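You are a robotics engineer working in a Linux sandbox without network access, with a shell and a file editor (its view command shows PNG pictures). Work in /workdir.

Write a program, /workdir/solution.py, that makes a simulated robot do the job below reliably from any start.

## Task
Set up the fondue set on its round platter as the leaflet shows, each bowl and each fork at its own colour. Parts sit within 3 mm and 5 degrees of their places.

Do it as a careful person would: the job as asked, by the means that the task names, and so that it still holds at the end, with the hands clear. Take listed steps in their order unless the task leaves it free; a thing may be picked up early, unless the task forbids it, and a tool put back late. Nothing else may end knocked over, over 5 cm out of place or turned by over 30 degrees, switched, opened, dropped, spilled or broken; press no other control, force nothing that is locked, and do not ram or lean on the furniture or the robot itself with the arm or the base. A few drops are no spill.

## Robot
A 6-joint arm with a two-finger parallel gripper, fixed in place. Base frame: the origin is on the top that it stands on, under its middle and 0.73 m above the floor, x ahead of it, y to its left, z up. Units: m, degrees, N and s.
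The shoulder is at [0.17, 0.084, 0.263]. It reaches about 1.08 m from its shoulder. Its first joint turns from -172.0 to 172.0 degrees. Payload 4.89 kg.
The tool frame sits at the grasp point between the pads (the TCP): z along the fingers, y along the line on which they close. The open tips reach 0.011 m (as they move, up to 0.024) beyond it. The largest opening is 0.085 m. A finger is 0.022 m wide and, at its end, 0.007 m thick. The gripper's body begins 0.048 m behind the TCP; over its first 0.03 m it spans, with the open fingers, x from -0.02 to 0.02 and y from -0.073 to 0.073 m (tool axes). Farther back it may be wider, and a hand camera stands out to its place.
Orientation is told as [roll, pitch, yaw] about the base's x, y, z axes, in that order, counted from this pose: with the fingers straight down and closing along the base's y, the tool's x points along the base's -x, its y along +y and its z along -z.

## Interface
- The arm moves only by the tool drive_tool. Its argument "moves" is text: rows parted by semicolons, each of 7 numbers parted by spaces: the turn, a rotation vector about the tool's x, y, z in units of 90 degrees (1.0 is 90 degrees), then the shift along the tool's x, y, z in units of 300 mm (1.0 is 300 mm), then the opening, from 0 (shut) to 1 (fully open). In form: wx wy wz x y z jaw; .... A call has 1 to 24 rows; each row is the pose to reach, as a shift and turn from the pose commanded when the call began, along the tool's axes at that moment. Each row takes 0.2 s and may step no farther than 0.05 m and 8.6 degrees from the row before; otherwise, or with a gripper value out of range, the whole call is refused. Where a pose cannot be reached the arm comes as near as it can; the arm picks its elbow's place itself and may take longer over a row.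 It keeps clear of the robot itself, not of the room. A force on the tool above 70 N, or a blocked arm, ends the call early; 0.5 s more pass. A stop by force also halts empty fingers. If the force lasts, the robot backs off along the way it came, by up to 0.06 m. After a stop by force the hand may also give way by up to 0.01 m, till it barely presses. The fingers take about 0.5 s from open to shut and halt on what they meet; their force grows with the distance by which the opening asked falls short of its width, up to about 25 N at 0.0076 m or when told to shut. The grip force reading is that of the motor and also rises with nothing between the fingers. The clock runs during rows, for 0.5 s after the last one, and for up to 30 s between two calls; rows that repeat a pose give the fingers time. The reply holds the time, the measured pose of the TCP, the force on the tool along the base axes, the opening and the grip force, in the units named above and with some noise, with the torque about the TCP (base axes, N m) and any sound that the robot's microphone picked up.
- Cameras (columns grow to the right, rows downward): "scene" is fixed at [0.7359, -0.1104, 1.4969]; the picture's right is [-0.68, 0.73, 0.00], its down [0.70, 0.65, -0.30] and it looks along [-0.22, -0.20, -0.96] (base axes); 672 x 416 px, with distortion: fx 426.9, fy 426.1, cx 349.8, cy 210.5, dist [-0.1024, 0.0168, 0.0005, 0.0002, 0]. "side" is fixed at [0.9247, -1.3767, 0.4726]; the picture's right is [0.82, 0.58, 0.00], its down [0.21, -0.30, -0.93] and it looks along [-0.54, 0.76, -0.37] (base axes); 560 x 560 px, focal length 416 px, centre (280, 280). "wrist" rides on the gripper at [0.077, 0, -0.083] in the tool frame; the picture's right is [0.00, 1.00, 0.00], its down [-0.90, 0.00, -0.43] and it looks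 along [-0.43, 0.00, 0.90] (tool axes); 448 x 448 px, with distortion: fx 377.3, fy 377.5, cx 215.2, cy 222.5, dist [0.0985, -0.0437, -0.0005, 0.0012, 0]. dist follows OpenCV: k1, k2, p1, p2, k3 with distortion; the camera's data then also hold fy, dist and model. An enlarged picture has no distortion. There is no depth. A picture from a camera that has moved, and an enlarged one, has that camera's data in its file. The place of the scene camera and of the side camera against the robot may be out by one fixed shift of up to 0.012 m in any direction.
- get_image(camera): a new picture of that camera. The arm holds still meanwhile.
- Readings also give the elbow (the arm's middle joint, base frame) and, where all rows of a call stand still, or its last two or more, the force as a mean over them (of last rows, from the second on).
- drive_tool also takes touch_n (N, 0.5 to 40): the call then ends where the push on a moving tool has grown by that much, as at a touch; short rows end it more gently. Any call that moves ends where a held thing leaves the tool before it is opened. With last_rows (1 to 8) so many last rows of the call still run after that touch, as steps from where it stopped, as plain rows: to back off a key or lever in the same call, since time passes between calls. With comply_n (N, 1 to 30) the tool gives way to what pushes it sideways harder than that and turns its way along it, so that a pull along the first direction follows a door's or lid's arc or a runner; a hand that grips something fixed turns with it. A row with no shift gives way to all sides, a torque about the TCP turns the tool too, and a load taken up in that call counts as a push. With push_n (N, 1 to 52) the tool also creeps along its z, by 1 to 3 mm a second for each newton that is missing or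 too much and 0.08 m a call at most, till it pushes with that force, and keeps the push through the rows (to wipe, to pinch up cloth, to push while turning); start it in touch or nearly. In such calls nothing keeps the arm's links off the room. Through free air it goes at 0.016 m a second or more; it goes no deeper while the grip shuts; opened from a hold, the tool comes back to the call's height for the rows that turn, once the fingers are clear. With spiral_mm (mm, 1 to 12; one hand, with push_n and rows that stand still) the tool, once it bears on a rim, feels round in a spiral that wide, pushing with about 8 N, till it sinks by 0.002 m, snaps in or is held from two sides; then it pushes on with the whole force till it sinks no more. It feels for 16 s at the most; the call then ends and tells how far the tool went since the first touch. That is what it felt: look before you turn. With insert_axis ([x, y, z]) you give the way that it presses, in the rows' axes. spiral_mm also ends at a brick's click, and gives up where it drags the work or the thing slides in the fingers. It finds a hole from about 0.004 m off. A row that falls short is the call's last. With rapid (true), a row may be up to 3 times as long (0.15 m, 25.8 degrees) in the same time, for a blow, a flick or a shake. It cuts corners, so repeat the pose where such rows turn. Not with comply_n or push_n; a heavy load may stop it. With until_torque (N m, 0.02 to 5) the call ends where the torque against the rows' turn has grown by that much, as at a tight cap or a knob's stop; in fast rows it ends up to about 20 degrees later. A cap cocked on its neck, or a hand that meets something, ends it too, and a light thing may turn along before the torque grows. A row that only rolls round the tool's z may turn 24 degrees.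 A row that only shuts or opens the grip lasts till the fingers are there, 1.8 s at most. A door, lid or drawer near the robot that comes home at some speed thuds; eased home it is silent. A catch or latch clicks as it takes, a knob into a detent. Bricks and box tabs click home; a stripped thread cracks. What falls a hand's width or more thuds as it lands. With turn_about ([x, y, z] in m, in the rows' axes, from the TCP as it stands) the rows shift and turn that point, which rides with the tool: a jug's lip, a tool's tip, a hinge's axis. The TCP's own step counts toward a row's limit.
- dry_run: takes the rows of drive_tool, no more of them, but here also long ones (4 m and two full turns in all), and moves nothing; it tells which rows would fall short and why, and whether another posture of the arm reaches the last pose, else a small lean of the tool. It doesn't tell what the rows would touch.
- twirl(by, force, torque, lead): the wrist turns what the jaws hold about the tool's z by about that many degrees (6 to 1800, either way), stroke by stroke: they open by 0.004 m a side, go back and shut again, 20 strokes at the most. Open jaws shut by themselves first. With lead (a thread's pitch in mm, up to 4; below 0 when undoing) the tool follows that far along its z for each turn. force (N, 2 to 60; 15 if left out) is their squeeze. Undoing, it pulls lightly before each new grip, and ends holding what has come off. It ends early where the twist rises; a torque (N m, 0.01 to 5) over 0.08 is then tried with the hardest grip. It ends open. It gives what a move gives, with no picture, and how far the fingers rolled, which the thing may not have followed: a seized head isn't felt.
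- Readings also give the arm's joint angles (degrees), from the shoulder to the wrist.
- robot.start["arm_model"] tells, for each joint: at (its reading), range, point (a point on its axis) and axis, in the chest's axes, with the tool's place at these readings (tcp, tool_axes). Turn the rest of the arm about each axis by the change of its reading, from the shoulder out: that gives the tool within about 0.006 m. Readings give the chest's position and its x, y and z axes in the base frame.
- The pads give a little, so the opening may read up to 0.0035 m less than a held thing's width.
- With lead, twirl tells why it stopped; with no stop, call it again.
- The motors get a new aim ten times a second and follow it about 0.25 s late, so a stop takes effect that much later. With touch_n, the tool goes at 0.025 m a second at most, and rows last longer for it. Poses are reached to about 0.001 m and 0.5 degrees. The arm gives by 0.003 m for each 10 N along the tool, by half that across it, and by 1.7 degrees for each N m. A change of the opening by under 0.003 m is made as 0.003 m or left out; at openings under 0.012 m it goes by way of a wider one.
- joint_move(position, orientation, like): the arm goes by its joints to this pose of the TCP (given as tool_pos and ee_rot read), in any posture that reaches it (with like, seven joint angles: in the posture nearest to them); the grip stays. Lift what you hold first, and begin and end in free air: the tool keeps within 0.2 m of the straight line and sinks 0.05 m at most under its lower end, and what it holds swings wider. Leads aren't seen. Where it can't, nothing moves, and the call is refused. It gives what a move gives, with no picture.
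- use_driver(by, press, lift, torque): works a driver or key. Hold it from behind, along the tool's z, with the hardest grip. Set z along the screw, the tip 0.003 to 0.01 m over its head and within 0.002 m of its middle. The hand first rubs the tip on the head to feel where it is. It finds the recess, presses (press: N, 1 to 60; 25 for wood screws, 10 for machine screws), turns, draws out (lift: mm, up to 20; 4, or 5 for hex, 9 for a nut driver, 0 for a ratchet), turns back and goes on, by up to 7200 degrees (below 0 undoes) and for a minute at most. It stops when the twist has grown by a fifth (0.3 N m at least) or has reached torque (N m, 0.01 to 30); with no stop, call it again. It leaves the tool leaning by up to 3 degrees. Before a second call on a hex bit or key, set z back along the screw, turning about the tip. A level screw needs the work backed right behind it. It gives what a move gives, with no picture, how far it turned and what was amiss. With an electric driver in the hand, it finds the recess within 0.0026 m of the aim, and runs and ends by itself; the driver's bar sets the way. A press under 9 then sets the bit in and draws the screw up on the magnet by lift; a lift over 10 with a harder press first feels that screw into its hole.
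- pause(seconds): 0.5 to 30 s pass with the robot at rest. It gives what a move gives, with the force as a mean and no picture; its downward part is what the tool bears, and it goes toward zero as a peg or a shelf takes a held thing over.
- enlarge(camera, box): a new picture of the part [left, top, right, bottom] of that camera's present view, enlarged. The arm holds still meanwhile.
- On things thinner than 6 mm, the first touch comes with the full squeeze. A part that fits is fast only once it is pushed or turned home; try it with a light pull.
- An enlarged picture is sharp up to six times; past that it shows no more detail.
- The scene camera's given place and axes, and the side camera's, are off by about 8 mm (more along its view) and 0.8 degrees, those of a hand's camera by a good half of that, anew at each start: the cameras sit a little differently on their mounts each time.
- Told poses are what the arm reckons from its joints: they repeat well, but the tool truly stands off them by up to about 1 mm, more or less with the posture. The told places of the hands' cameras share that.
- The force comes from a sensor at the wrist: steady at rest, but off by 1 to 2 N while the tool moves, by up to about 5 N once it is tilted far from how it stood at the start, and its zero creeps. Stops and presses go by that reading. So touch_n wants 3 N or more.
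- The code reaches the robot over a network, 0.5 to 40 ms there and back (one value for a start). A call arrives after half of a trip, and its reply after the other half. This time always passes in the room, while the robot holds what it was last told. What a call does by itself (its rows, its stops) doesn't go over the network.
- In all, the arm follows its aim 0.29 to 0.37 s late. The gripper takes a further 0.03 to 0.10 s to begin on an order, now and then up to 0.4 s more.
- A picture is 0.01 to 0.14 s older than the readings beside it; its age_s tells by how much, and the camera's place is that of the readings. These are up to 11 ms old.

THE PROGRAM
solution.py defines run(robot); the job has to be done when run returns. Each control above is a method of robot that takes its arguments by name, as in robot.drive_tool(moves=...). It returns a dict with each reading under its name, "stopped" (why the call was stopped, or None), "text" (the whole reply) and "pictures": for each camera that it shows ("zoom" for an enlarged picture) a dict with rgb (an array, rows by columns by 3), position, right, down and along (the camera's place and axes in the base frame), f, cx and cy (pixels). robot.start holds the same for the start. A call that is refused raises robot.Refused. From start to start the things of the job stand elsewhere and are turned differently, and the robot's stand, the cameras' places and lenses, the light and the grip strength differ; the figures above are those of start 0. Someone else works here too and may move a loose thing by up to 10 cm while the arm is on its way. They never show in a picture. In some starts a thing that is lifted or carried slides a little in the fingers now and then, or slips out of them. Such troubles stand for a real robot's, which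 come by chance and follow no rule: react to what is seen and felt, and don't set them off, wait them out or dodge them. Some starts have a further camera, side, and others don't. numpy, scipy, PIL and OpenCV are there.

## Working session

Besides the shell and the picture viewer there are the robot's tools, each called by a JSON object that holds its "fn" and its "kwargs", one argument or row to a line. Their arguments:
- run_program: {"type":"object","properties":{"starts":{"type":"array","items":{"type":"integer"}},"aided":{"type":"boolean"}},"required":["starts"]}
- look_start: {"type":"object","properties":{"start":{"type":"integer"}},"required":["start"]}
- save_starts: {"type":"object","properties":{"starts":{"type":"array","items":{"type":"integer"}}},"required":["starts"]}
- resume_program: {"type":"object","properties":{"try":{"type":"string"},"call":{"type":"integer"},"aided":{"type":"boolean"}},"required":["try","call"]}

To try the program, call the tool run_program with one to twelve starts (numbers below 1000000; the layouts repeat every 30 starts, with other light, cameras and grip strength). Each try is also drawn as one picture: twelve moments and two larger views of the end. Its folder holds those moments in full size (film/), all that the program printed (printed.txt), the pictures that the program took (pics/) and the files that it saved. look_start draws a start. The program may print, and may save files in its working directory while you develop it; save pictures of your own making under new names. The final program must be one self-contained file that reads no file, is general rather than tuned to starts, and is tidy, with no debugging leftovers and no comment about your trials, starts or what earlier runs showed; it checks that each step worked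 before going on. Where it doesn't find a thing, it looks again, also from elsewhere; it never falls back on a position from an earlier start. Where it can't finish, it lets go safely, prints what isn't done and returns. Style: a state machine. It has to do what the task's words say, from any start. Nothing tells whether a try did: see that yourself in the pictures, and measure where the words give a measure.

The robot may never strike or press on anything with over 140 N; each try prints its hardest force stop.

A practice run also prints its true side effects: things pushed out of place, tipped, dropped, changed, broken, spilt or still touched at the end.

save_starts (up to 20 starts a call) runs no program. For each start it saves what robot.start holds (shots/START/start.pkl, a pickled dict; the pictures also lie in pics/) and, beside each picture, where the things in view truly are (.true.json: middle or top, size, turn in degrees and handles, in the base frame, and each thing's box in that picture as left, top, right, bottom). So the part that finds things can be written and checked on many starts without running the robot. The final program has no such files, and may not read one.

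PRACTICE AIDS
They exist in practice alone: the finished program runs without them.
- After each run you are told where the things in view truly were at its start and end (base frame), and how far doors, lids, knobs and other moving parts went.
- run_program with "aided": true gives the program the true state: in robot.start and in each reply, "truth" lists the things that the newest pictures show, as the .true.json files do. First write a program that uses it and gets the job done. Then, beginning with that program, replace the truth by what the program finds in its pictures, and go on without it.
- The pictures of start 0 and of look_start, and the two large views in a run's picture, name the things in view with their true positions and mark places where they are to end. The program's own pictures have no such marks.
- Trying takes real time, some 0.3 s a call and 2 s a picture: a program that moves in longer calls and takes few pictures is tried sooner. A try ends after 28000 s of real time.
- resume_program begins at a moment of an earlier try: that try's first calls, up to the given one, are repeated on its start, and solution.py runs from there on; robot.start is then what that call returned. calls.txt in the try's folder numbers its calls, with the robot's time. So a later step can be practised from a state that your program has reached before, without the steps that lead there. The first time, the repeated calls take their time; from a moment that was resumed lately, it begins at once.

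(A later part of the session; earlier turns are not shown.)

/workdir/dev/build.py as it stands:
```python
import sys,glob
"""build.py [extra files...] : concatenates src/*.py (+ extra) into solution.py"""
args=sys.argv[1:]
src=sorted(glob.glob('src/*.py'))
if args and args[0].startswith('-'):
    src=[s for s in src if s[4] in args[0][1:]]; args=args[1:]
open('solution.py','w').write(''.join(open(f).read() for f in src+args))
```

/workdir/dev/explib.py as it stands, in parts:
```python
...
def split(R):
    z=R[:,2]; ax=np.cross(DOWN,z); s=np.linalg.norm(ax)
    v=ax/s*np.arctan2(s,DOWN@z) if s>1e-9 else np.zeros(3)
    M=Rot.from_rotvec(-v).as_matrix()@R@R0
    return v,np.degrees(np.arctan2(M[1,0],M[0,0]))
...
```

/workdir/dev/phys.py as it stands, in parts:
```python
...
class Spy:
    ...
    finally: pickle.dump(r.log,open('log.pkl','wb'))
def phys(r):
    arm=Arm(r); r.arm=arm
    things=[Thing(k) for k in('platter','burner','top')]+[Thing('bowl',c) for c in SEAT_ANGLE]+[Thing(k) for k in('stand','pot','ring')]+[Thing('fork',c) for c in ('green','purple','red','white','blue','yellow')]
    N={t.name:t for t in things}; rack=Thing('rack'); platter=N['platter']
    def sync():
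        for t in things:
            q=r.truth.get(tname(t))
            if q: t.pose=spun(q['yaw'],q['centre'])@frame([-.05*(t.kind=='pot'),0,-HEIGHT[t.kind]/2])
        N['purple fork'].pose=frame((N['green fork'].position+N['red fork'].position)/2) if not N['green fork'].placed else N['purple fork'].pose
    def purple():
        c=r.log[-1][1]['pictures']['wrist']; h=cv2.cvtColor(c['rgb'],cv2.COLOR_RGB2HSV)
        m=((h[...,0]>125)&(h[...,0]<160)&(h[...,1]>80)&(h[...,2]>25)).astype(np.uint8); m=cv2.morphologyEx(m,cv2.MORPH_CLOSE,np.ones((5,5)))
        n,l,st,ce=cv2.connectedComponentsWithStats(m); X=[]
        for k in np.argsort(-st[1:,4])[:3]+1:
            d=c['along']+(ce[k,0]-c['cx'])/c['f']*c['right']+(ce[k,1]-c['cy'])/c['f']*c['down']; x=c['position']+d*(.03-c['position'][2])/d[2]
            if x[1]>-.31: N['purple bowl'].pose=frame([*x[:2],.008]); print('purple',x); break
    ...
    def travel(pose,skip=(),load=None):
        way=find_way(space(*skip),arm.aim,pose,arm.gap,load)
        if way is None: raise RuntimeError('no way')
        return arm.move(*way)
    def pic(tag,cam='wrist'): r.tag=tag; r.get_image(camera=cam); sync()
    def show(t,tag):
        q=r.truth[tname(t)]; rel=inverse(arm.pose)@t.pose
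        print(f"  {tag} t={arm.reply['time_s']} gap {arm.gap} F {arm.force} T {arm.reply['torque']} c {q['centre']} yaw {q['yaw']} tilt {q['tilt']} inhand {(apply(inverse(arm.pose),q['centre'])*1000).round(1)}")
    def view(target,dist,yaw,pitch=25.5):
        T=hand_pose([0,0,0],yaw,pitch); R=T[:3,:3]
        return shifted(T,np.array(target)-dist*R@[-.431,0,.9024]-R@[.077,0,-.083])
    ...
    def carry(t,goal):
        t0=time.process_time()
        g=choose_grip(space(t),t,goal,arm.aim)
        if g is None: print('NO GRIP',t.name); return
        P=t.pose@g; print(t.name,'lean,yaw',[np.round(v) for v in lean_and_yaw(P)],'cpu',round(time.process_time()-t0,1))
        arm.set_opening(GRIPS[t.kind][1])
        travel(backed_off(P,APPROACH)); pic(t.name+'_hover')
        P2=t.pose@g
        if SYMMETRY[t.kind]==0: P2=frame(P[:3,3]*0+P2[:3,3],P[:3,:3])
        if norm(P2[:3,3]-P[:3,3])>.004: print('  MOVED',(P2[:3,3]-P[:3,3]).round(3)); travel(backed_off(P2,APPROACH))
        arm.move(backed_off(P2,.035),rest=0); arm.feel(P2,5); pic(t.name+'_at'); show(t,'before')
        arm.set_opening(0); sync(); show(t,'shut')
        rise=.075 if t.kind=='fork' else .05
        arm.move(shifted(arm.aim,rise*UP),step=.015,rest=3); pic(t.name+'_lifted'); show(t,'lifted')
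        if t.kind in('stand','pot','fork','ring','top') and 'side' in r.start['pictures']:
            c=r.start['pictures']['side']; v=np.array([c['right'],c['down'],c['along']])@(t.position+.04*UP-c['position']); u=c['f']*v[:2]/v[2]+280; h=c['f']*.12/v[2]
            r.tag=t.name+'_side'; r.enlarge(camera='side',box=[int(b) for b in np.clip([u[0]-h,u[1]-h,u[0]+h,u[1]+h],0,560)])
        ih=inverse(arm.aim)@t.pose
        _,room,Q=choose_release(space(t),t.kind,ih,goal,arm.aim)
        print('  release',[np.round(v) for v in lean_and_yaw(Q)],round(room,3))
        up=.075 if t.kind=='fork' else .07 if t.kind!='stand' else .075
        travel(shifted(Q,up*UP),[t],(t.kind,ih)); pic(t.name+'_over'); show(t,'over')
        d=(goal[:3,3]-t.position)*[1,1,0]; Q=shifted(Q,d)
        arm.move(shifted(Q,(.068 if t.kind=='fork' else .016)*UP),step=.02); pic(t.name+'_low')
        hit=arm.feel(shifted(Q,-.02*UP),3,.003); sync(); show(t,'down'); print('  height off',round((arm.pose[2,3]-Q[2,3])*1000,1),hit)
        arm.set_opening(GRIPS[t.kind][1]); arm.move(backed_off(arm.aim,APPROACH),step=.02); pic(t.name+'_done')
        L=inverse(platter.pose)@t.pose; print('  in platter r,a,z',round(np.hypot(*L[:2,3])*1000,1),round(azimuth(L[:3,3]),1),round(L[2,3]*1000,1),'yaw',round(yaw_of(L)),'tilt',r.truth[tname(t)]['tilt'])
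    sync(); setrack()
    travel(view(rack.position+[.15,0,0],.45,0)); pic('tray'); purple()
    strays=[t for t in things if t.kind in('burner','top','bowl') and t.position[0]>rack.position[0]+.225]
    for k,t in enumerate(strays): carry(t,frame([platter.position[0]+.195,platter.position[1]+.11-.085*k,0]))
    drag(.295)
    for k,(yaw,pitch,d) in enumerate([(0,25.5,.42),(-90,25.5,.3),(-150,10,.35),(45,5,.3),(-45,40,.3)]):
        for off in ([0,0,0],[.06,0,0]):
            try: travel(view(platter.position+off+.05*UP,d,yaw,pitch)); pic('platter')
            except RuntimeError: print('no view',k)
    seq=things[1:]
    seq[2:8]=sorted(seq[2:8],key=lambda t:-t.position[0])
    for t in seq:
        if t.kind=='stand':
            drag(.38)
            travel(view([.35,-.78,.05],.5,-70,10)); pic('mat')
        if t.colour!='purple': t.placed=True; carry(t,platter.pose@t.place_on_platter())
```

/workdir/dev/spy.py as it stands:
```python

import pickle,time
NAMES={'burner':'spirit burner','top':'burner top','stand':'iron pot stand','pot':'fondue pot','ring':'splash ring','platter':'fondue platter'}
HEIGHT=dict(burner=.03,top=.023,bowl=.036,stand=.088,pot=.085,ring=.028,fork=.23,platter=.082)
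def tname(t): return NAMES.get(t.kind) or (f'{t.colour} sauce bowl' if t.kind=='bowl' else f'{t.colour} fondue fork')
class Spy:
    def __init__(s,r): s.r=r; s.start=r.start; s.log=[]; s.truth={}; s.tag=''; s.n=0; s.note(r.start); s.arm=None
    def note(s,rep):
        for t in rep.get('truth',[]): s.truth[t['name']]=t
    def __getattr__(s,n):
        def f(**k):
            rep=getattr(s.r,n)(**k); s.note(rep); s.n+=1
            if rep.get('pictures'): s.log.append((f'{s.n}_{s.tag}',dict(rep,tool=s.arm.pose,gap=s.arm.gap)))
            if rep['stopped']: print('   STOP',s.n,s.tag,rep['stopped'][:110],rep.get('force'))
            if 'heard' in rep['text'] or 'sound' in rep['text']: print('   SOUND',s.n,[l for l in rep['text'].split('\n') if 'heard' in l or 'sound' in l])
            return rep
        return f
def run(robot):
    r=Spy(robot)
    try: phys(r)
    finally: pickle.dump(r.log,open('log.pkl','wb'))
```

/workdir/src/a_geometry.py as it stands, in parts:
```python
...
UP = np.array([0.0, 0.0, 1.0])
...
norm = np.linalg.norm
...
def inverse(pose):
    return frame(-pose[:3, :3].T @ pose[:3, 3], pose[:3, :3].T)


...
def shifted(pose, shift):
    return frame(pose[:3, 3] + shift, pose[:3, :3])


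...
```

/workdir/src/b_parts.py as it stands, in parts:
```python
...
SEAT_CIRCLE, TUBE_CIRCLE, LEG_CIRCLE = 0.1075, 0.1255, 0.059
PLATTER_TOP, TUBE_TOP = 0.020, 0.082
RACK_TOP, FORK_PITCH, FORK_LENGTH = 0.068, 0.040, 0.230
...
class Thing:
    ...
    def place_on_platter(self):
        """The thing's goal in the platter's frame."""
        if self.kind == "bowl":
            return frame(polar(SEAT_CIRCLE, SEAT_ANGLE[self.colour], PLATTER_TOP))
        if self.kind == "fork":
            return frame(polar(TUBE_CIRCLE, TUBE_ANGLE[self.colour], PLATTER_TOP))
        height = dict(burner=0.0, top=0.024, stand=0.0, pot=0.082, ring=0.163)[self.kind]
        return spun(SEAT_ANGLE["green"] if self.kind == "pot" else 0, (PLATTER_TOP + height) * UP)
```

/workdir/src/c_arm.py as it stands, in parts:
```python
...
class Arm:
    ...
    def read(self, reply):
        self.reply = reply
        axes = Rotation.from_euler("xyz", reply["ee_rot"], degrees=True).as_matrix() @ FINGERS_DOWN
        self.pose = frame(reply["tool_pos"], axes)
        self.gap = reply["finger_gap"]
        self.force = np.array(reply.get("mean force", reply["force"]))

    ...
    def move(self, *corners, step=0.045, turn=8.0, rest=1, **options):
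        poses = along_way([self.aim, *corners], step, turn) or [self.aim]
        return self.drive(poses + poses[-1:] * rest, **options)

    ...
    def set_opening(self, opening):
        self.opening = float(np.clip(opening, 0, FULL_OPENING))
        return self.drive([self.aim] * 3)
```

View /workdir/tmp/a.png

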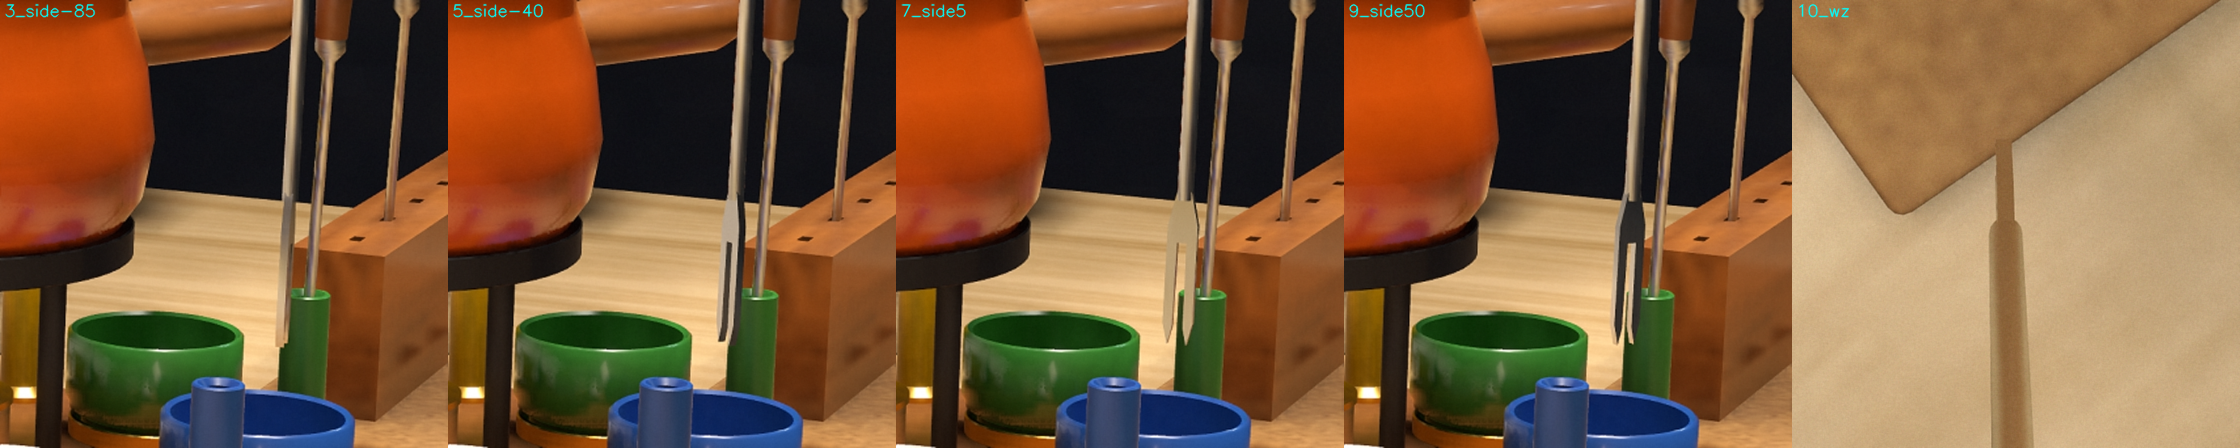

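```bash
cd /workdir
python3 - <<'E'
s=open('src/b_parts.py').read()
s=s.replace("PLATTER_TOP, TUBE_TOP = 0.020, 0.082","PLATTER_TOP, TUBE_TOP = 0.022, 0.082").replace("top=0.024, stand=0.0, pot=0.082, ring=0.163","top=0.0235, stand=0.0, pot=0.0805, ring=0.159")
open('src/b_parts.py','w').write(s)
s=open('dev/phys.py').read()
s=s.replace("import pickle,time\n","import pickle,time,builtins\n_f=open('trace.txt','w')\ndef print(*a): builtins.print(*a,file=_f,flush=True)\nnp.set_printoptions(suppress=True)\n")
s=s.replace("if rep['stopped']: print('   STOP',s.n,s.tag,rep['stopped'][:110],rep.get('force'))","if rep['stopped'] and 'as much as was asked' not in rep['stopped']: print('   STOP',s.n,s.tag,rep['stopped'][:200],rep.get('force'),rep.get('tool_pos'),rep.get('finger_gap'))")
s=s.replace("""if 'heard' in rep['text'] or 'sound' in rep['text']: print('   SOUND',s.n,[l for l in rep['text'].split('\\n') if 'heard' in l or 'sound' in l])""","""for k in rep:
                if k not in s.keys: s.keys.add(k); print('   KEY',s.n,k,str(rep[k])[:80])
                elif 'sound' in k or 'heard' in k: print('   SOUND',s.n,rep[k])""").replace("s.arm=None","s.arm=None; s.keys=set(r.start)|{'mean force'}")
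s=s.replace("""    travel(view(rack.position+[.15,0,0],.45,0)); pic('tray'); purple()
""","""    travel(view([.36,-.15,0],.62,0,25.5)); pic('overview')
    travel(view([.33,-.46,0],.62,-70,5)); pic('overview')
    travel(view(rack.position+[.10,0,0],.5,-45)); pic('tray')
    travel(view(rack.position+[.15,0,0],.45,0)); pic('tray'); purple()
    for yaw,pitch,d in [(-90,0,.45),(-150,-10,.35),(-30,25,.33),(10,45,.3),(-180,-5,.5)]:
        try: travel(view(platter.position+.05*UP,d,yaw,pitch)); arm.move(rest=1); pic('calib')
        except RuntimeError: print('no calib view',yaw)
""")
s=s.replace("""        for off in ([0,0,0],[.06,0,0]):
""","""        for off in ([0,0,0],)[:k<3]:
""")
s=s.replace("""            travel(view([.35,-.78,.05],.5,-70,10)); pic('mat')
""","""            travel(view([.35,-.78,.05],.55,-70,10)); pic('mat')
        if t.kind in('stand','pot','ring'):
            for yaw,pitch in[(-70,10),(-130,5)]:
                try: travel(view(t.position+.05*UP,.33,yaw,pitch)); pic(t.name+'_view')
                except RuntimeError: print('no view',t.name,yaw)
""")
s=s.replace("t.placed=True; carry(t,platter.pose@t.place_on_platter())","""
            t.placed=True
            try: carry(t,platter.pose@t.place_on_platter())
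            except Exception as e: print('FAILED',t.name,repr(e)); arm.set_opening(.07); arm.move(shifted(arm.aim,.08*UP))""")
s=s.replace("""show(t,'lifted')
""","""show(t,'lifted')
        if arm.gap<.002: raise RuntimeError('lost')
""").replace("""show(t,'over')
""","""show(t,'over')
        if arm.gap<.002 or norm((inverse(arm.aim)@t.pose-ih)[:3,3])>.03: raise RuntimeError('lost')
""")
s=s.replace("if t.kind in('stand','pot','fork','ring','top') and 'side'","if t.kind in('pot','ring','top') and 'side'")
s=s.replace("up=.075 if t.kind=='fork'","up=.08 if t.kind=='fork'")
open('dev/phys.py','w').write(s)
open('dev/spy.py','w').write(s[:s.index('def phys(r)')])
E
python3 dev/build.py dev/phys.py; python3 -c "import solution"
```

```text
(no output)
```

{"fn": "run_program", "kwargs": {
  "starts": [31,32,35,38,39,44],
  "aided": true
}}

```text
start 31: the program ran to its end; ended at 448 s after 327 calls; force stops 0; side effects: none; picture: runs/016_start31/film.png
truly, at the start (base frame, m): fondue platter middle [0.266, -0.47, 0.041], turned 90.0 degrees; spirit burner middle [0.385, -0.264, 0.023], turned 89.0 degrees; burner top middle [0.298, -0.263, 0.02], turned 89.0 degrees; iron pot stand middle [0.457, -0.727, 0.049], turned -102.0 degrees; fondue pot middle [0.111, -0.835, 0.05], turned 166.0 degrees; splash ring middle [0.369, -0.926, 0.022], turned 71.0 degrees; red sauce bowl middle [0.3, -0.111, 0.026], turned 89.0 degrees; red fondue fork middle [0.192, -0.167, 0.123], turned 89.0 degrees; yellow sauce bowl middle [0.387, -0.188, 0.026], turned 89.0 degrees; yellow fondue fork middle [0.194, -0.047, 0.123], turned 89.0 degrees; green sauce bowl middle [0.267, -0.017, 0.026], turned -152.0 degrees; green fondue fork middle [0.19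, -0.247, 0.123], turned 89.0 degrees; blue sauce bowl middle [0.417, -0.02, 0.026], turned -137.0 degrees; blue fondue fork middle [0.193, -0.087, 0.123], turned 89.0 degrees; white sauce bowl middle [0.388, -0.112, 0.026], turned 89.0 degrees; white fondue fork middle [0.192, -0.127, 0.123], turned 89.0 degrees
truly, at the end (base frame, m): fondue platter middle [0.267, -0.47, 0.041], turned 90.0 degrees; spirit burner middle [0.266, -0.469, 0.037], turned 119.0 degrees; burner top middle [0.24, -0.469, 0.064], turned 66.0 degrees; iron pot stand middle [0.267, -0.47, 0.066], turned -149.0 degrees; fondue pot middle [0.29, -0.427, 0.145], turned 61.0 degrees; splash ring middle [0.267, -0.47, 0.195], turned 90.0 degrees; red sauce bowl middle [0.159, -0.47, 0.04], turned -45.0 degrees; red fondue fork middle [0.158, -0.407, 0.137], turned 90.0 degrees; yellow sauce bowl middle [0.212, -0.376, 0.04], turned 18.0 degrees; yellow fondue fork middle [0.193, -0.375, 0.061], turned -20.0 degrees; green sauce bowl middle [0.32, -0.376, 0.04], turned -164.0 degrees; green fondue fork middle [0.383, -0.406, 0.137], turned 90.0 degrees; blue sauce bowl middle [0.375, -0.47, 0.04], turned -135.0 degrees; blue fondue fork middle [0.371, -0.532, 0.137], turned 90.0 degrees; white sauce bowl middle [0.321, -0.563, 0.04], turned 90.0 degrees; white fondue fork middle [0.268, -0.595, 0.137], turned 90.0 degrees

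start 32: the program ran to its end; ended at 457 s after 347 calls; force stops 0; side effects: none; picture: runs/016_start32/film.png
truly, at the start (base frame, m): fondue platter middle [0.254, -0.482, 0.041], turned 86.0 degrees; spirit burner middle [0.394, -0.196, 0.023], turned 170.0 degrees; burner top middle [0.307, -0.264, 0.02], turned 90.0 degrees; iron pot stand middle [0.365, -0.739, 0.052], turned 92.0 degrees; fondue pot middle [0.135, -0.859, 0.05], turned 118.0 degrees; splash ring middle [0.384, -0.917, 0.022], turned 160.0 degrees; red sauce bowl middle [0.307, -0.112, 0.026], turned 90.0 degrees; red fondue fork middle [0.2, -0.17, 0.123], turned 90.0 degrees; yellow sauce bowl middle [0.497, -0.21, 0.018], turned 55.0 degrees; yellow fondue fork middle [0.199, -0.05, 0.123], turned 90.0 degrees; green sauce bowl middle [0.265, -0.013, 0.026], turned 139.0 degrees; green fondue fork middle [0.2, -0.25, 0.123], turned 90.0 degrees; blue sauce bowl middle [0.384, -0.041, 0.026], turned 89.0 degrees; blue fondue fork middle [0.199, -0.09, 0.123], turned 90.0 degrees; white sauce bowl middle [0.395, -0.112, 0.026], turned 90.0 degrees; white fondue fork middle [0.2, -0.13, 0.123], turned 90.0 degrees
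truly, at the end (base frame, m): fondue platter middle [0.254, -0.482, 0.041], turned 86.0 degrees; spirit burner middle [0.254, -0.482, 0.037], turned 131.0 degrees; burner top middle [0.254, -0.482, 0.057], turned 87.0 degrees; iron pot stand middle [0.254, -0.482, 0.066], turned 86.0 degrees; fondue pot middle [0.281, -0.443, 0.145], turned 54.0 degrees; splash ring middle [0.254, -0.483, 0.195], turned 147.0 degrees; red sauce bowl middle [0.146, -0.475, 0.04], turned -19.0 degrees; red fondue fork middle [0.142, -0.412, 0.137], turned 87.0 degrees; yellow sauce bowl middle [0.207, -0.385, 0.04], turned 55.0 degrees; yellow fondue fork middle [0.24, -0.405, 0.096], turned -83.0 degrees; green sauce bowl middle [0.315, -0.393, 0.04], turned 101.0 degrees; green fondue fork middle [0.371, -0.43, 0.137], turned 86.0 degrees; blue sauce bowl middle [0.361, -0.489, 0.04], turned 131.0 degrees; blue fondue fork middle [0.354, -0.551, 0.137], turned 85.0 degrees; white sauce bowl middle [0.302, -0.579, 0.04], turned 159.0 degrees; white fondue fork middle [0.241, -0.61, 0.137], turned 86.0 degrees

start 35: the program ran to its end; ended at 458 s after 346 calls; force stops 0; side effects: none; picture: runs/016_start35/film.png
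truly, at the start (base frame, m): fondue platter middle [0.301, -0.483, 0.041], turned 86.0 degrees; spirit burner middle [0.531, -0.201, 0.015], turned 21.0 degrees; burner top middle [0.355, -0.263, 0.02], turned 90.0 degrees; iron pot stand middle [0.502, -0.759, 0.047], turned 40.0 degrees; fondue pot middle [0.167, -0.821, 0.051], turned 173.0 degrees; splash ring middle [0.432, -0.934, 0.022], turned 5.0 degrees; red sauce bowl middle [0.333, -0.109, 0.026], turned 179.0 degrees; red fondue fork middle [0.247, -0.17, 0.123], turned 90.0 degrees; yellow sauce bowl middle [0.443, -0.187, 0.026], turned 90.0 degrees; yellow fondue fork middle [0.246, -0.05, 0.123], turned 90.0 degrees; green sauce bowl middle [0.355, -0.035, 0.026], turned 90.0 degrees; green fondue fork middle [0.247, -0.25, 0.123], turned 90.0 degrees; blue sauce bowl middle [0.462, -0.019, 0.026], turned 73.0 degrees; blue fondue fork middle [0.247, -0.09, 0.123], turned 90.0 degrees; white sauce bowl middle [0.463, -0.109, 0.026], turned -82.0 degrees; white fondue fork middle [0.247, -0.13, 0.123], turned 90.0 degrees
truly, at the end (base frame, m): fondue platter middle [0.249, -0.458, 0.041], turned 86.0 degrees; spirit burner middle [0.32, -0.493, 0.053], turned 64.0 degrees; burner top middle [0.251, -0.462, 0.034], turned 112.0 degrees; iron pot stand middle [0.293, -0.472, 0.073], turned 81.0 degrees; fondue pot middle [0.195, -0.409, 0.077], turned 129.0 degrees; splash ring middle [0.249, -0.46, 0.173], turned 26.0 degrees; red sauce bowl middle [0.14, -0.452, 0.04], turned 84.0 degrees; red fondue fork middle [0.144, -0.391, 0.137], turned 86.0 degrees; yellow sauce bowl middle [0.201, -0.361, 0.04], turned 83.0 degrees; yellow fondue fork middle [0.262, -0.333, 0.137], turned 86.0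 degrees; green sauce bowl middle [0.309, -0.369, 0.04], turned 41.0 degrees; green fondue fork middle [0.366, -0.401, 0.137], turned 86.0 degrees; blue sauce bowl middle [0.358, -0.465, 0.041], turned 71.0 degrees; blue fondue fork middle [0.359, -0.528, 0.137], turned 86.0 degrees; white sauce bowl middle [0.297, -0.555, 0.04], turned -79.0 degrees; white fondue fork middle [0.243, -0.589, 0.137], turned 85.0 degrees

start 38: the program ran to its end; ended at 455 s after 343 calls; force stops 0; side effects: none; picture: runs/016_start38/film.png
truly, at the start (base frame, m): fondue platter middle [0.248, -0.483, 0.041], turned 92.0 degrees; spirit burner middle [0.395, -0.264, 0.023], turned 90.0 degrees; burner top middle [0.482, -0.186, 0.012], turned -5.0 degrees; iron pot stand middle [0.35, -0.756, 0.052], turned 95.0 degrees; fondue pot middle [0.171, -0.867, 0.05], turned -99.0 degrees; splash ring middle [0.394, -0.922, 0.022], turned 132.0 degrees; red sauce bowl middle [0.307, -0.112, 0.026], turned 90.0 degrees; red fondue fork middle [0.2, -0.17, 0.123], turned 90.0 degrees; yellow sauce bowl middle [0.395, -0.188, 0.026], turned 90.0 degrees; yellow fondue fork middle [0.2, -0.05, 0.123], turned 90.0 degrees; green sauce bowl middle [0.307, -0.036, 0.026], turned 90.0 degrees; green fondue fork middle [0.2, -0.25, 0.123], turned 90.0 degrees; blue sauce bowl middle [0.406, -0.018, 0.026], turned -167.0 degrees; blue fondue fork middle [0.2, -0.09, 0.123], turned 90.0 degrees; white sauce bowl middle [0.395, -0.112, 0.026], turned 90.0 degrees; white fondue fork middle [0.2, -0.13, 0.123], turned 90.0 degrees
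truly, at the end (base frame, m): fondue platter middle [0.248, -0.483, 0.041], turned 92.0 degrees; spirit burner middle [0.248, -0.483, 0.037], turned 121.0 degrees; burner top middle [0.247, -0.483, 0.057], turned 2.0 degrees; iron pot stand middle [0.248, -0.483, 0.066], turned 92.0 degrees; fondue pot middle [0.272, -0.441, 0.145], turned 60.0 degrees; splash ring middle [0.248, -0.483, 0.195], turned 152.0 degrees; red sauce bowl middle [0.141, -0.487, 0.04], turned 30.0 degrees; red fondue fork middle [0.098, -0.773, 0.014], turned -18.0 degrees; yellow sauce bowl middle [0.191, -0.392, 0.04], turned 11.0 degrees; yellow fondue fork middle [0.249, -0.357, 0.137], turned 92.0 degrees; green sauce bowl middle [0.299, -0.388, 0.04], turned 77.0 degrees; green fondue fork middle [0.434, -0.538, 0.006], turned 15.0 degrees; blue sauce bowl middle [0.577, -0.007, 0.026], turned -164.0 degrees; blue fondue fork middle [0.354, -0.542, 0.137], turned 92.0 degrees; white sauce bowl middle [0.305, -0.575, 0.04], turned 86.0 degrees; white fondue fork middle [0.272, -0.756, 0.014], turned 9.0 degrees

start 39: the program ran to its end; ended at 432 s after 342 calls; force stops 0; side effects: none; picture: runs/016_start39/film.png
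truly, at the start (base frame, m): fondue platter middle [0.31, -0.43, 0.041], turned 95.0 degrees; spirit burner middle [0.445, -0.214, 0.023], turned 90.0 degrees; burner top middle [0.357, -0.214, 0.02], turned 90.0 degrees; iron pot stand middle [0.422, -0.698, 0.052], turned 91.0 degrees; fondue pot middle [0.209, -0.824, 0.051], turned -111.0 degrees; splash ring middle [0.476, -0.874, 0.022], turned -93.0 degrees; red sauce bowl middle [0.357, -0.062, 0.026], turned 90.0 degrees; red fondue fork middle [0.25, -0.12, 0.123], turned 90.0 degrees; yellow sauce bowl middle [0.445, -0.138, 0.026], turned 90.0 degrees; yellow fondue fork middle [0.25, 0.0, 0.123], turned 90.0 degrees; green sauce bowl middle [0.357, 0.014, 0.026], turned 90.0 degrees; green fondue fork middle [0.25, -0.2, 0.123], turned 90.0 degrees; blue sauce bowl middle [0.46, 0.038, 0.026], turned -100.0 degrees; blue fondue fork middle [0.25, -0.04, 0.123], turned 90.0 degrees; white sauce bowl middle [0.55, -0.102, 0.018], turned 139.0 degrees; white fondue fork middle [0.25, -0.08, 0.123], turned 90.0 degrees
truly, at the end (base frame, m): fondue platter middle [0.31, -0.43, 0.041], turned 95.0 degrees; spirit burner middle [0.31, -0.43, 0.037], turned 125.0 degrees; burner top middle [0.31, -0.43, 0.057], turned 80.0 degrees; iron pot stand middle [0.31, -0.43, 0.066], turned 94.0 degrees; fondue pot middle [0.331, -0.387, 0.145], turned 65.0 degrees; splash ring middle [0.31, -0.431, 0.195], turned -85.0 degrees; red sauce bowl middle [0.489, -0.091, 0.026], turned 88.0 degrees; red fondue fork middle [0.181, -0.242, 0.006], turned 179.0 degrees; yellow sauce bowl middle [0.248, -0.343, 0.04], turned 20.0 degrees; yellow fondue fork middle [0.431, -0.447, 0.038], turned 123.0 degrees; green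 sauce bowl middle [0.356, -0.333, 0.04], turned 65.0 degrees; green fondue fork middle [0.418, -0.362, 0.137], turned 96.0 degrees; blue sauce bowl middle [0.417, -0.421, 0.04], turned -100.0 degrees; blue fondue fork middle [0.432, -0.483, 0.137], turned 95.0 degrees; white sauce bowl middle [0.372, -0.518, 0.04], turned 125.0 degrees; white fondue fork middle [0.322, -0.556, 0.137], turned 95.0 degrees

start 44: the program ran to its end; ended at 442 s after 339 calls; force stops 0; side effects: none; picture: runs/016_start44/film.png
truly, at the start (base frame, m): fondue platter middle [0.31, -0.49, 0.041], turned 89.0 degrees; spirit burner middle [0.468, -0.254, 0.023], turned 38.0 degrees; burner top middle [0.335, -0.265, 0.02], turned -171.0 degrees; iron pot stand middle [0.423, -0.734, 0.052], turned 90.0 degrees; fondue pot middle [0.208, -0.878, 0.051], turned 115.0 degrees; splash ring middle [0.461, -0.919, 0.022], turned -86.0 degrees; red sauce bowl middle [0.343, -0.101, 0.026], turned -29.0 degrees; red fondue fork middle [0.247, -0.17, 0.123], turned 90.0 degrees; yellow sauce bowl middle [0.536, -0.16, 0.018], turned 97.0 degrees; yellow fondue fork middle [0.247, -0.05, 0.123], turned 90.0 degrees; green sauce bowl middle [0.34, -0.017, 0.026], turned -85.0 degrees; green fondue fork middle [0.247, -0.25, 0.123], turned 90.0 degrees; blue sauce bowl middle [0.443, -0.035, 0.026], turned 90.0 degrees; blue fondue fork middle [0.247, -0.09, 0.123], turned 90.0 degrees; white sauce bowl middle [0.443, -0.111, 0.026], turned 90.0 degrees; white fondue fork middle [0.247, -0.13, 0.123], turned 90.0 degrees
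truly, at the end (base frame, m): fondue platter middle [0.31, -0.49, 0.041], turned 89.0 degrees; spirit burner middle [0.31, -0.49, 0.037], turned 44.0 degrees; burner top middle [0.31, -0.489, 0.057], turned -136.0 degrees; iron pot stand middle [0.31, -0.49, 0.066], turned 89.0 degrees; fondue pot middle [0.333, -0.448, 0.145], turned 61.0 degrees; splash ring middle [0.31, -0.49, 0.195], turned -91.0 degrees; red sauce bowl middle [0.202, -0.489, 0.04], turned -121.0 degrees; red fondue fork middle [0.204, -0.428, 0.137], turned 89.0 degrees; yellow sauce bowl middle [0.258, -0.395, 0.04], turned 89.0 degrees; yellow fondue fork middle [0.313, -0.363, 0.137], turned 89.0 degrees; green sauce bowl middle [0.366, -0.397, 0.04], turned -91.0 degrees; green fondue fork middle [0.38, -0.245, 0.123], turned 90.0 degrees; blue sauce bowl middle [0.418, -0.492, 0.04], turned 104.0 degrees; blue fondue fork middle [0.414, -0.558, 0.137], turned 90.0 degrees; white sauce bowl middle [0.363, -0.584, 0.04], turned 74.0 degrees; white fondue fork middle [0.311, -0.62, 0.137], turned 88.0 degrees
```

```bash
cd /workdir; for s in 31 32 35 38 39 44; do echo == $s; grep -n "STOP\|MOVED\|FAILED\|KEY\|SOUND\|NO GRIP\|no view\|no calib" runs/016_start$s/trace.txt | cut -c1-250; done
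```

```text
== 31
1:   KEY 1 joints allow a turn about the tool's z of [200.0, -140.0]
2:   KEY 2 taken 
4:   KEY 9 the upper arm leant on something, up to 7 N 
5:   KEY 32 stopped in row 5 the force on the tool changed by as much as was asked; the commanded pose now li
13:   KEY 58 stopped in row 8 the force on the tool changed by as much as was asked; the commanded pose now li
21:   KEY 71 5.96 times; it has an f, cx and cy of its own 
23:   STOP 72 top_side stopped in row 7: the held thing left the tool; the commanded pose is now the measured one [0.1, 0.3, -0.1] [0.2654, -0.4704, 0.1539] 0.0
24:   KEY 72 stopped in row 7 the held thing left the tool; the commanded pose is now the measured one
26:FAILED top RuntimeError('lost')
42:   KEY 106 stopped in row 6 the force on the tool changed by as much as was asked; the commanded pose now li
74:   KEY 176 out of reach, approached as far as the arm can row 17 (row 17: joint 3 at its end (1 is at the shoulder); short by 0.014 m and 
88:   KEY 212 4.87 times; it has an f, cx and cy of its own 
98:   KEY 234 4.34 times; it has an f, cx and cy of its own 
110:   KEY 256 stopped in row 24 the force on the tool changed by as much as was asked; the commanded pose now li
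149:   KEY 325 heard thud
== 32
1:   KEY 1 joints allow a turn about the tool's z of [200.0, -140.0]
2:   KEY 2 taken 
4:   KEY 9 the upper arm leant on something, up to 7 N 
5:   KEY 10 the upper arm leant on something, up to 6 N 
6:   KEY 12 the upper arm leant on something, up to 5 N 
13:   KEY 38 stopped in row 8 the force on the tool changed by as much as was asked; the commanded pose now li
17:   KEY 49 stopped in row 5 the force on the tool changed by as much as was asked; the commanded pose now li
32:   KEY 88 6.91 times; it has an f, cx and cy of its own 
44:   KEY 110 stopped in row 6 the force on the tool changed by as much as was asked; the commanded pose now li
85:   KEY 196 out of reach, approached as far as the arm can row 17 (row 17: joint 3 at its end (1 is at the shoulder); short by 0.014 m and 
99:   KEY 232 4.79 times; it has an f, cx and cy of its own 
102:   KEY 237 stopped in row 7 the force on the tool changed by as much as was asked; the commanded pose now li
110:   KEY 254 4.06 times; it has an f, cx and cy of its own 
122:   KEY 276 stopped in row 24 the force on the tool changed by as much as was asked; the commanded pose now li
161:   KEY 345 heard thud
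== 35
1:   KEY 1 joints allow a turn about the tool's z of [200.0, -140.0]
2:   KEY 2 taken 
10:   KEY 38 stopped in row 7 the force on the tool changed by as much as was asked; the commanded pose now li
14:   KEY 49 stopped in row 5 the force on the tool changed by as much as was asked; the commanded pose now li
22:   KEY 74 stopped in row 4 the force on the tool changed by as much as was asked; the commanded pose now li
30:   KEY 87 6.36 times; it has an f, cx and cy of its own 
42:   KEY 109 stopped in row 8 the force on the tool changed by as much as was asked; the commanded pose now li
79:   KEY 177 stopped in row 6 the force on the tool changed by as much as was asked; the commanded pose now li
84:   KEY 195 out of reach, approached as far as the arm can row 17 (row 17: joint 3 at its end (1 is at the shoulder); short by 0.014 m and 
91:   KEY 214 stopped in row 2 the force on the tool changed by as much as was asked; the commanded pose now li
99:   KEY 231 4.83 times; it has an f, cx and cy of its own 
109:   KEY 253 3.86 times; it has an f, cx and cy of its own 
112:   KEY 258 stopped in row 12 the force on the tool changed by as much as was asked; the commanded pose now li
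122:   KEY 275 stopped in row 24 the force on the tool changed by as much as was asked; the commanded pose now li
== 38
1:   KEY 1 joints allow a turn about the tool's z of [200.0, -140.0]
2:   KEY 2 taken 
4:   KEY 9 the upper arm leant on something, up to 7 N 
9:   KEY 34 6.15 times; it has an f, cx and cy of its own 
12:   KEY 39 stopped in row 8 the force on the tool changed by as much as was asked; the commanded pose now li
16:   KEY 50 stopped in row 5 the force on the tool changed by as much as was asked; the commanded pose now li
31:   KEY 89 5.54 times; it has an f, cx and cy of its own 
34:   KEY 94 stopped in row 6 the force on the tool changed by as much as was asked; the commanded pose now li
41:   STOP 105 blue bowl_at stopped in row 7: the held thing left the tool; the commanded pose is now the measured one [-0.7, 0.6, -0.6] [0.4969, -0.0186, 0.0917] 0.0346
42:   KEY 105 stopped in row 7 the held thing left the tool; the commanded pose is now the measured one
46:FAILED blue bowl RuntimeError('lost')
84:   KEY 192 out of reach, approached as far as the arm can row 17 (row 17: joint 3 at its end (1 is at the shoulder); short by 0.014 m and 
91:   KEY 211 stopped in row 4 the force on the tool changed by as much as was asked; the commanded pose now li
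99:   KEY 228 4.24 times; it has an f, cx and cy of its own 
102:   KEY 233 stopped in row 2 the force on the tool changed by as much as was asked; the commanded pose now li
110:   KEY 250 3.39 times; it has an f, cx and cy of its own 
124:   KEY 273 heard thud
134:   SOUND 290 thud
144:   SOUND 307 thud
152:   KEY 323 stopped in row 24 the force on the tool changed by as much as was asked; the commanded pose now li
== 39
1:   KEY 1 joints allow a turn about the tool's z of [200.0, -140.0]
2:   KEY 2 taken 
3:   KEY 3 the upper arm leant on something, up to 5 N 
11:   KEY 38 stopped in row 7 the force on the tool changed by as much as was asked; the commanded pose now li
15:   KEY 49 stopped in row 5 the force on the tool changed by as much as was asked; the commanded pose now li
23:   KEY 74 stopped in row 8 the force on the tool changed by as much as was asked; the commanded pose now li
31:   KEY 87 6.59 times; it has an f, cx and cy of its own 
69:   STOP 156 red bowl_lifted stopped in row 4: the held thing left the tool; the commanded pose is now the measured one [0.6, 0.9, -0.2] [0.4215, -0.1628, 0.1241] 0.0
70:   KEY 156 stopped in row 4 the held thing left the tool; the commanded pose is now the measured one
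72:FAILED red bowl RuntimeError('lost')
83:   KEY 190 out of reach, approached as far as the arm can row 17 (row 17: joint 3 at its end (1 is at the shoulder); short by 0.015 m and 
97:   KEY 226 4.91 times; it has an f, cx and cy of its own 
107:   KEY 249 3.89 times; it has an f, cx and cy of its own 
119:   KEY 271 stopped in row 24 the force on the tool changed by as much as was asked; the commanded pose now li
131:   KEY 289 heard thud
159:   SOUND 340 thud, thud
== 44
1:   KEY 1 joints allow a turn about the tool's z of [200.0, -140.0]
2:   KEY 2 taken 
10:   KEY 38 stopped in row 8 the force on the tool changed by as much as was asked; the commanded pose now li
14:   KEY 49 stopped in row 5 the force on the tool changed by as much as was asked; the commanded pose now li
22:   KEY 74 stopped in row 7 the force on the tool changed by as much as was asked; the commanded pose now li
30:   KEY 87 7.09 times; it has an f, cx and cy of its own 
42:   KEY 109 stopped in row 6 the force on the tool changed by as much as was asked; the commanded pose now li
83:   KEY 194 out of reach, approached as far as the arm can row 17 (row 17: joint 3 at its end (1 is at the shoulder); short by 0.013 m and 
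97:   KEY 230 4.63 times; it has an f, cx and cy of its own 
107:   KEY 252 4.00 times; it has an f, cx and cy of its own 
116:   STOP 268 green fork_at stopped in row 6: the held thing left the tool; the commanded pose is now the measured one [-0.5, 0.8, -0.3] [0.3807, -0.2513, 0.3037] 0.0
118:FAILED green fork RuntimeError('lost')
125:   KEY 285 stopped in row 24 the force on the tool changed by as much as was asked; the commanded pose now li
```

```bash
cd /workdir
f(){ grep -v KEY runs/016_start$1/trace.txt | cut -c1-170; }; f 31 | sed -n 9,20p; echo; f 38 | grep -A7 "^blue bowl"; echo; f 39 | grep -A7 "^red bowl"; echo; f 44 | grep -A6 "^green fork"; echo; f 35 | grep -A9 "^burner" | tail -9; for s in 31 32 38 39; do echo == $s;  f $s | grep -B4 -A2 "fork\|NOPE" | grep "fork\|over\|down\|platter" | cut -c1-150 | tail -20 | grep -B2 "tilt [0-9][0-9]" ; done
```

```text
  down t=91.4 gap 0.0575 F [ 0.4 -1.1  0. ] T [0.13, 0.06, -0.01] c [0.266, -0.47, 0.037] yaw 120.0 tilt 0 inhand [-4.9  0.2 16.3]
  height off 0.1 True
  in platter r,a,z 0.0 0.0 22.0 yaw 30 tilt 0
top lean,yaw [array([24.,  7., -0.]), np.float64(-74.0)] cpu 0.5
  before t=101.9 gap 0.046 F [ 0.2 -0.8  0.1] T [0.09, 0.0, -0.01] c [0.402, -0.26, 0.02] yaw 91.0 tilt 0 inhand [-11.1   0.1  23.3]
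  shut t=103.4 gap 0.0288 F [ 0.21 -0.76 -0.12] T [0.13, 0.0, -0.01] c [0.402, -0.26, 0.02] yaw 91.0 tilt 0 inhand [-11.1   0.1  23.3]
  lifted t=105.5 gap 0.0288 F [ 0.02 -0.26 -1.13] T [0.1, -0.02, -0.03] c [0.402, -0.26, 0.069] yaw 91.0 tilt 0 inhand [-11.7   0.6  24.2]
  release [array([25.,  0., -0.]), np.float64(-90.0)] 0.007
   STOP 72 top_side stopped in row 7: the held thing left the tool; the commanded pose is now the measured one [0.1, 0.3, -0.1] [0.2654, -0.4704, 0.1539] 0.0
  over t=107.8 gap 0.0 F [ 0.1  0.3 -0.1] T [-0.01, -0.02, -0.02] c [0.24, -0.469, 0.064] yaw 66.0 tilt 0 inhand [-36.5 -25.3  82.2]
FAILED top RuntimeError('lost')
blue bowl lean,yaw [array([14.,  4., -0.]), np.float64(-75.0)] cpu 0.3

blue bowl lean,yaw [array([-7., 13.,  0.]), np.float64(28.0)] cpu 0.3
  before t=145.1 gap 0.0701 F [-0.3  0.1  0.2] T [-0.03, -0.05, 0.01] c [0.498, -0.019, 0.026] yaw -167.0 tilt 0 inhand [-5.  -0.2 15.2]
  shut t=146.6 gap 0.0563 F [-1.49  1.16  3.7 ] T [-0.1, -0.12, 0.02] c [0.497, -0.018, 0.026] yaw -167.0 tilt 0 inhand [-4.5  0.6 16.6]
   STOP 105 blue bowl_at stopped in row 7: the held thing left the tool; the commanded pose is now the measured one [-0.7, 0.6, -0.6] [0.4969, -0.0186, 0.0917] 0.0346
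  lifted t=148.2 gap 0.0346 F [-1.15  0.51  0.  ] T [-0.09, -0.09, 0.03] c [0.496, -0.018, 0.026] yaw -167.0 tilt 0 inhand [-16.6   0.8  63.6]
  release [array([-8., 13.,  0.]), np.float64(32.0)] 0.014
  over t=151.7 gap 0.0 F [-0.5  0.6  0.5] T [-0.08, -0.08, 0.03] c [0.496, -0.018, 0.026] yaw -167.0 tilt 0 inhand [-388.5  318.6   52.5]
FAILED blue bowl RuntimeError('lost')

red bowl lean,yaw [array([17., 31., -0.]), np.float64(-29.0)] cpu 0.1
  before t=197.2 gap 0.0699 F [1.4 0.5 0.1] T [-0.1, 0.1, 0.05] c [0.401, -0.077, 0.026] yaw 91.0 tilt 0 inhand [-9.7  0.4 13.9]
  shut t=198.8 gap 0.058 F [1.16 0.42 0.25] T [-0.08, 0.1, 0.04] c [0.4, -0.077, 0.026] yaw 91.0 tilt 0 inhand [-8.9 -0.1 14.5]
  lifted t=200.8 gap 0.058 F [ 1.13  0.57 -0.76] T [-0.1, 0.1, 0.03] c [0.4, -0.077, 0.075] yaw 91.0 tilt 0 inhand [-9.4 -0.1 14.9]
  release [array([35.,  3., -0.]), np.float64(-85.0)] 0.008
   STOP 156 red bowl_lifted stopped in row 4: the held thing left the tool; the commanded pose is now the measured one [0.6, 0.9, -0.2] [0.4215, -0.1628, 0.1241] 0.0
  over t=202.2 gap 0.0 F [ 0.6  0.9 -0.2] T [-0.16, 0.06, 0.06] c [0.402, -0.091, 0.026] yaw 88.0 tilt 0 inhand [  0.6  40.7 116.2]
FAILED red bowl RuntimeError('lost')

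green fork lean,yaw [array([0., 0., 0.]), np.float64(-90.0)] cpu 0.2
  before t=341.0 gap 0.0299 F [-0.5  0.7  0.5] T [-0.12, -0.1, 0.01] c [0.382, -0.251, 0.123] yaw 90.0 tilt 1 inhand [  0.9   1.3 106.6]
  shut t=342.4 gap 0.0116 F [-0.79  0.39  0.86] T [-0.05, -0.08, 0.01] c [0.38, -0.251, 0.123] yaw 90.0 tilt 0 inhand [  0.9  -0.5 106.8]
   STOP 268 green fork_at stopped in row 6: the held thing left the tool; the commanded pose is now the measured one [-0.5, 0.8, -0.3] [0.3807, -0.2513, 0.3037] 0.0
  lifted t=343.9 gap 0.0 F [-0.5  0.8 -0.3] T [-0.11, -0.1, 0.0] c [0.38, -0.249, 0.123] yaw 90.0 tilt 1 inhand [  2.6  -0.4 180.7]
FAILED green fork RuntimeError('lost')
red fork lean,yaw [array([0., 0., 0.]), np.float64(-91.0)] cpu 0.2

  before t=95.1 gap 0.071 F [ 0.5 -0.9  0.5] T [0.14, 0.07, 0.01] c [0.497, -0.373, 0.015] yaw 15.0 tilt 0 inhand [-0.4 -0.1 15.3]
  shut t=96.5 gap 0.0577 F [ 0.12 -0.66  0.45] T [0.15, 0.0, 0.0] c [0.497, -0.373, 0.015] yaw 15.0 tilt 0 inhand [-0.5 -0.  15.4]
  lifted t=98.6 gap 0.0577 F [ 0.25 -0.46 -0.87] T [0.09, 0.0, 0.02] c [0.497, -0.373, 0.065] yaw 15.0 tilt 0 inhand [-0.8  0.  15.1]
  release [array([0., 0., 0.]), np.float64(-169.0)] 0.011
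  over t=100.9 gap 0.0577 F [ 0.4 -1.1 -0.7] T [0.17, 0.04, 0.0] c [0.301, -0.483, 0.107] yaw -4.0 tilt 0 inhand [-0.5  0.  14.9]
  down t=103.6 gap 0.0577 F [-0.2 -0.3  0.9] T [0.0, -0.07, 0.03] c [0.301, -0.483, 0.048] yaw -4.0 tilt 0 inhand [-0.6 -0.4 15.3]
  height off 11.6 True
  in platter r,a,z 58.5 -106.0 32.0 yaw -90 tilt 22
top lean,yaw [array([24.,  7., -0.]), np.float64(-74.0)] cpu 0.1
== 31
== 32
== 38
  over t=360.9 gap 0.0115 F [-0.4  0.4 -0.6] T [-0.08, -0.04, 0.01] c [0.354, -0.417, 0.216] yaw 92.0 tilt 3 inhand [  0.5  -0.1 107.6]
  down t=363.5 gap 0.0115 F [-0.5  0.   0.8] T [-0.08, -0.07, 0.02] c [0.355, -0.416, 0.197] yaw 92.0 tilt 3 inhand [  0.5   0.1 107.6]
  in platter r,a,z 194.0 -108.5 -109.0 yaw -77 tilt 90
red fork lean,yaw [array([0., 0., 0.]), np.float64(-87.0)] cpu 0.2
  down t=382.0 gap 0.0115 F [-1.   0.1  0.5] T [-0.04, -0.12, 0.03] c [0.138, -0.423, 0.197] yaw 92.0 tilt 3 inhand [ -0.2   0.8 107.5]
  in platter r,a,z 326.5 150.7 -102.0 yaw -110 tilt 89
white fork lean,yaw [array([0., 0., 0.]), np.float64(-87.0)] cpu 0.2
  down t=403.6 gap 0.0115 F [-0.5  0.3  0.3] T [-0.09, -0.07, 0.03] c [0.252, -0.609, 0.197] yaw 92.0 tilt 3 inhand [ -1.4   1.3 108.8]
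  in platter r,a,z 274.1 -177.0 -101.0 yaw -83 tilt 90
== 39
  over t=360.2 gap 0.0117 F [ 1.7  0.6 -0.1] T [-0.12, 0.22, 0.06] c [0.196, -0.377, 0.217] yaw 95.0 tilt 3 inhand [-28.3  -0.  105.3]
  down t=362.7 gap 0.0117 F [0.8 0.3 0.8] T [-0.1, 0.11, 0.04] c [0.196, -0.377, 0.197] yaw 95.0 tilt 3 inhand [-28.1  -0.8 105.9]
  in platter r,a,z 228.0 29.5 -109.0 yaw 84 tilt 90
```

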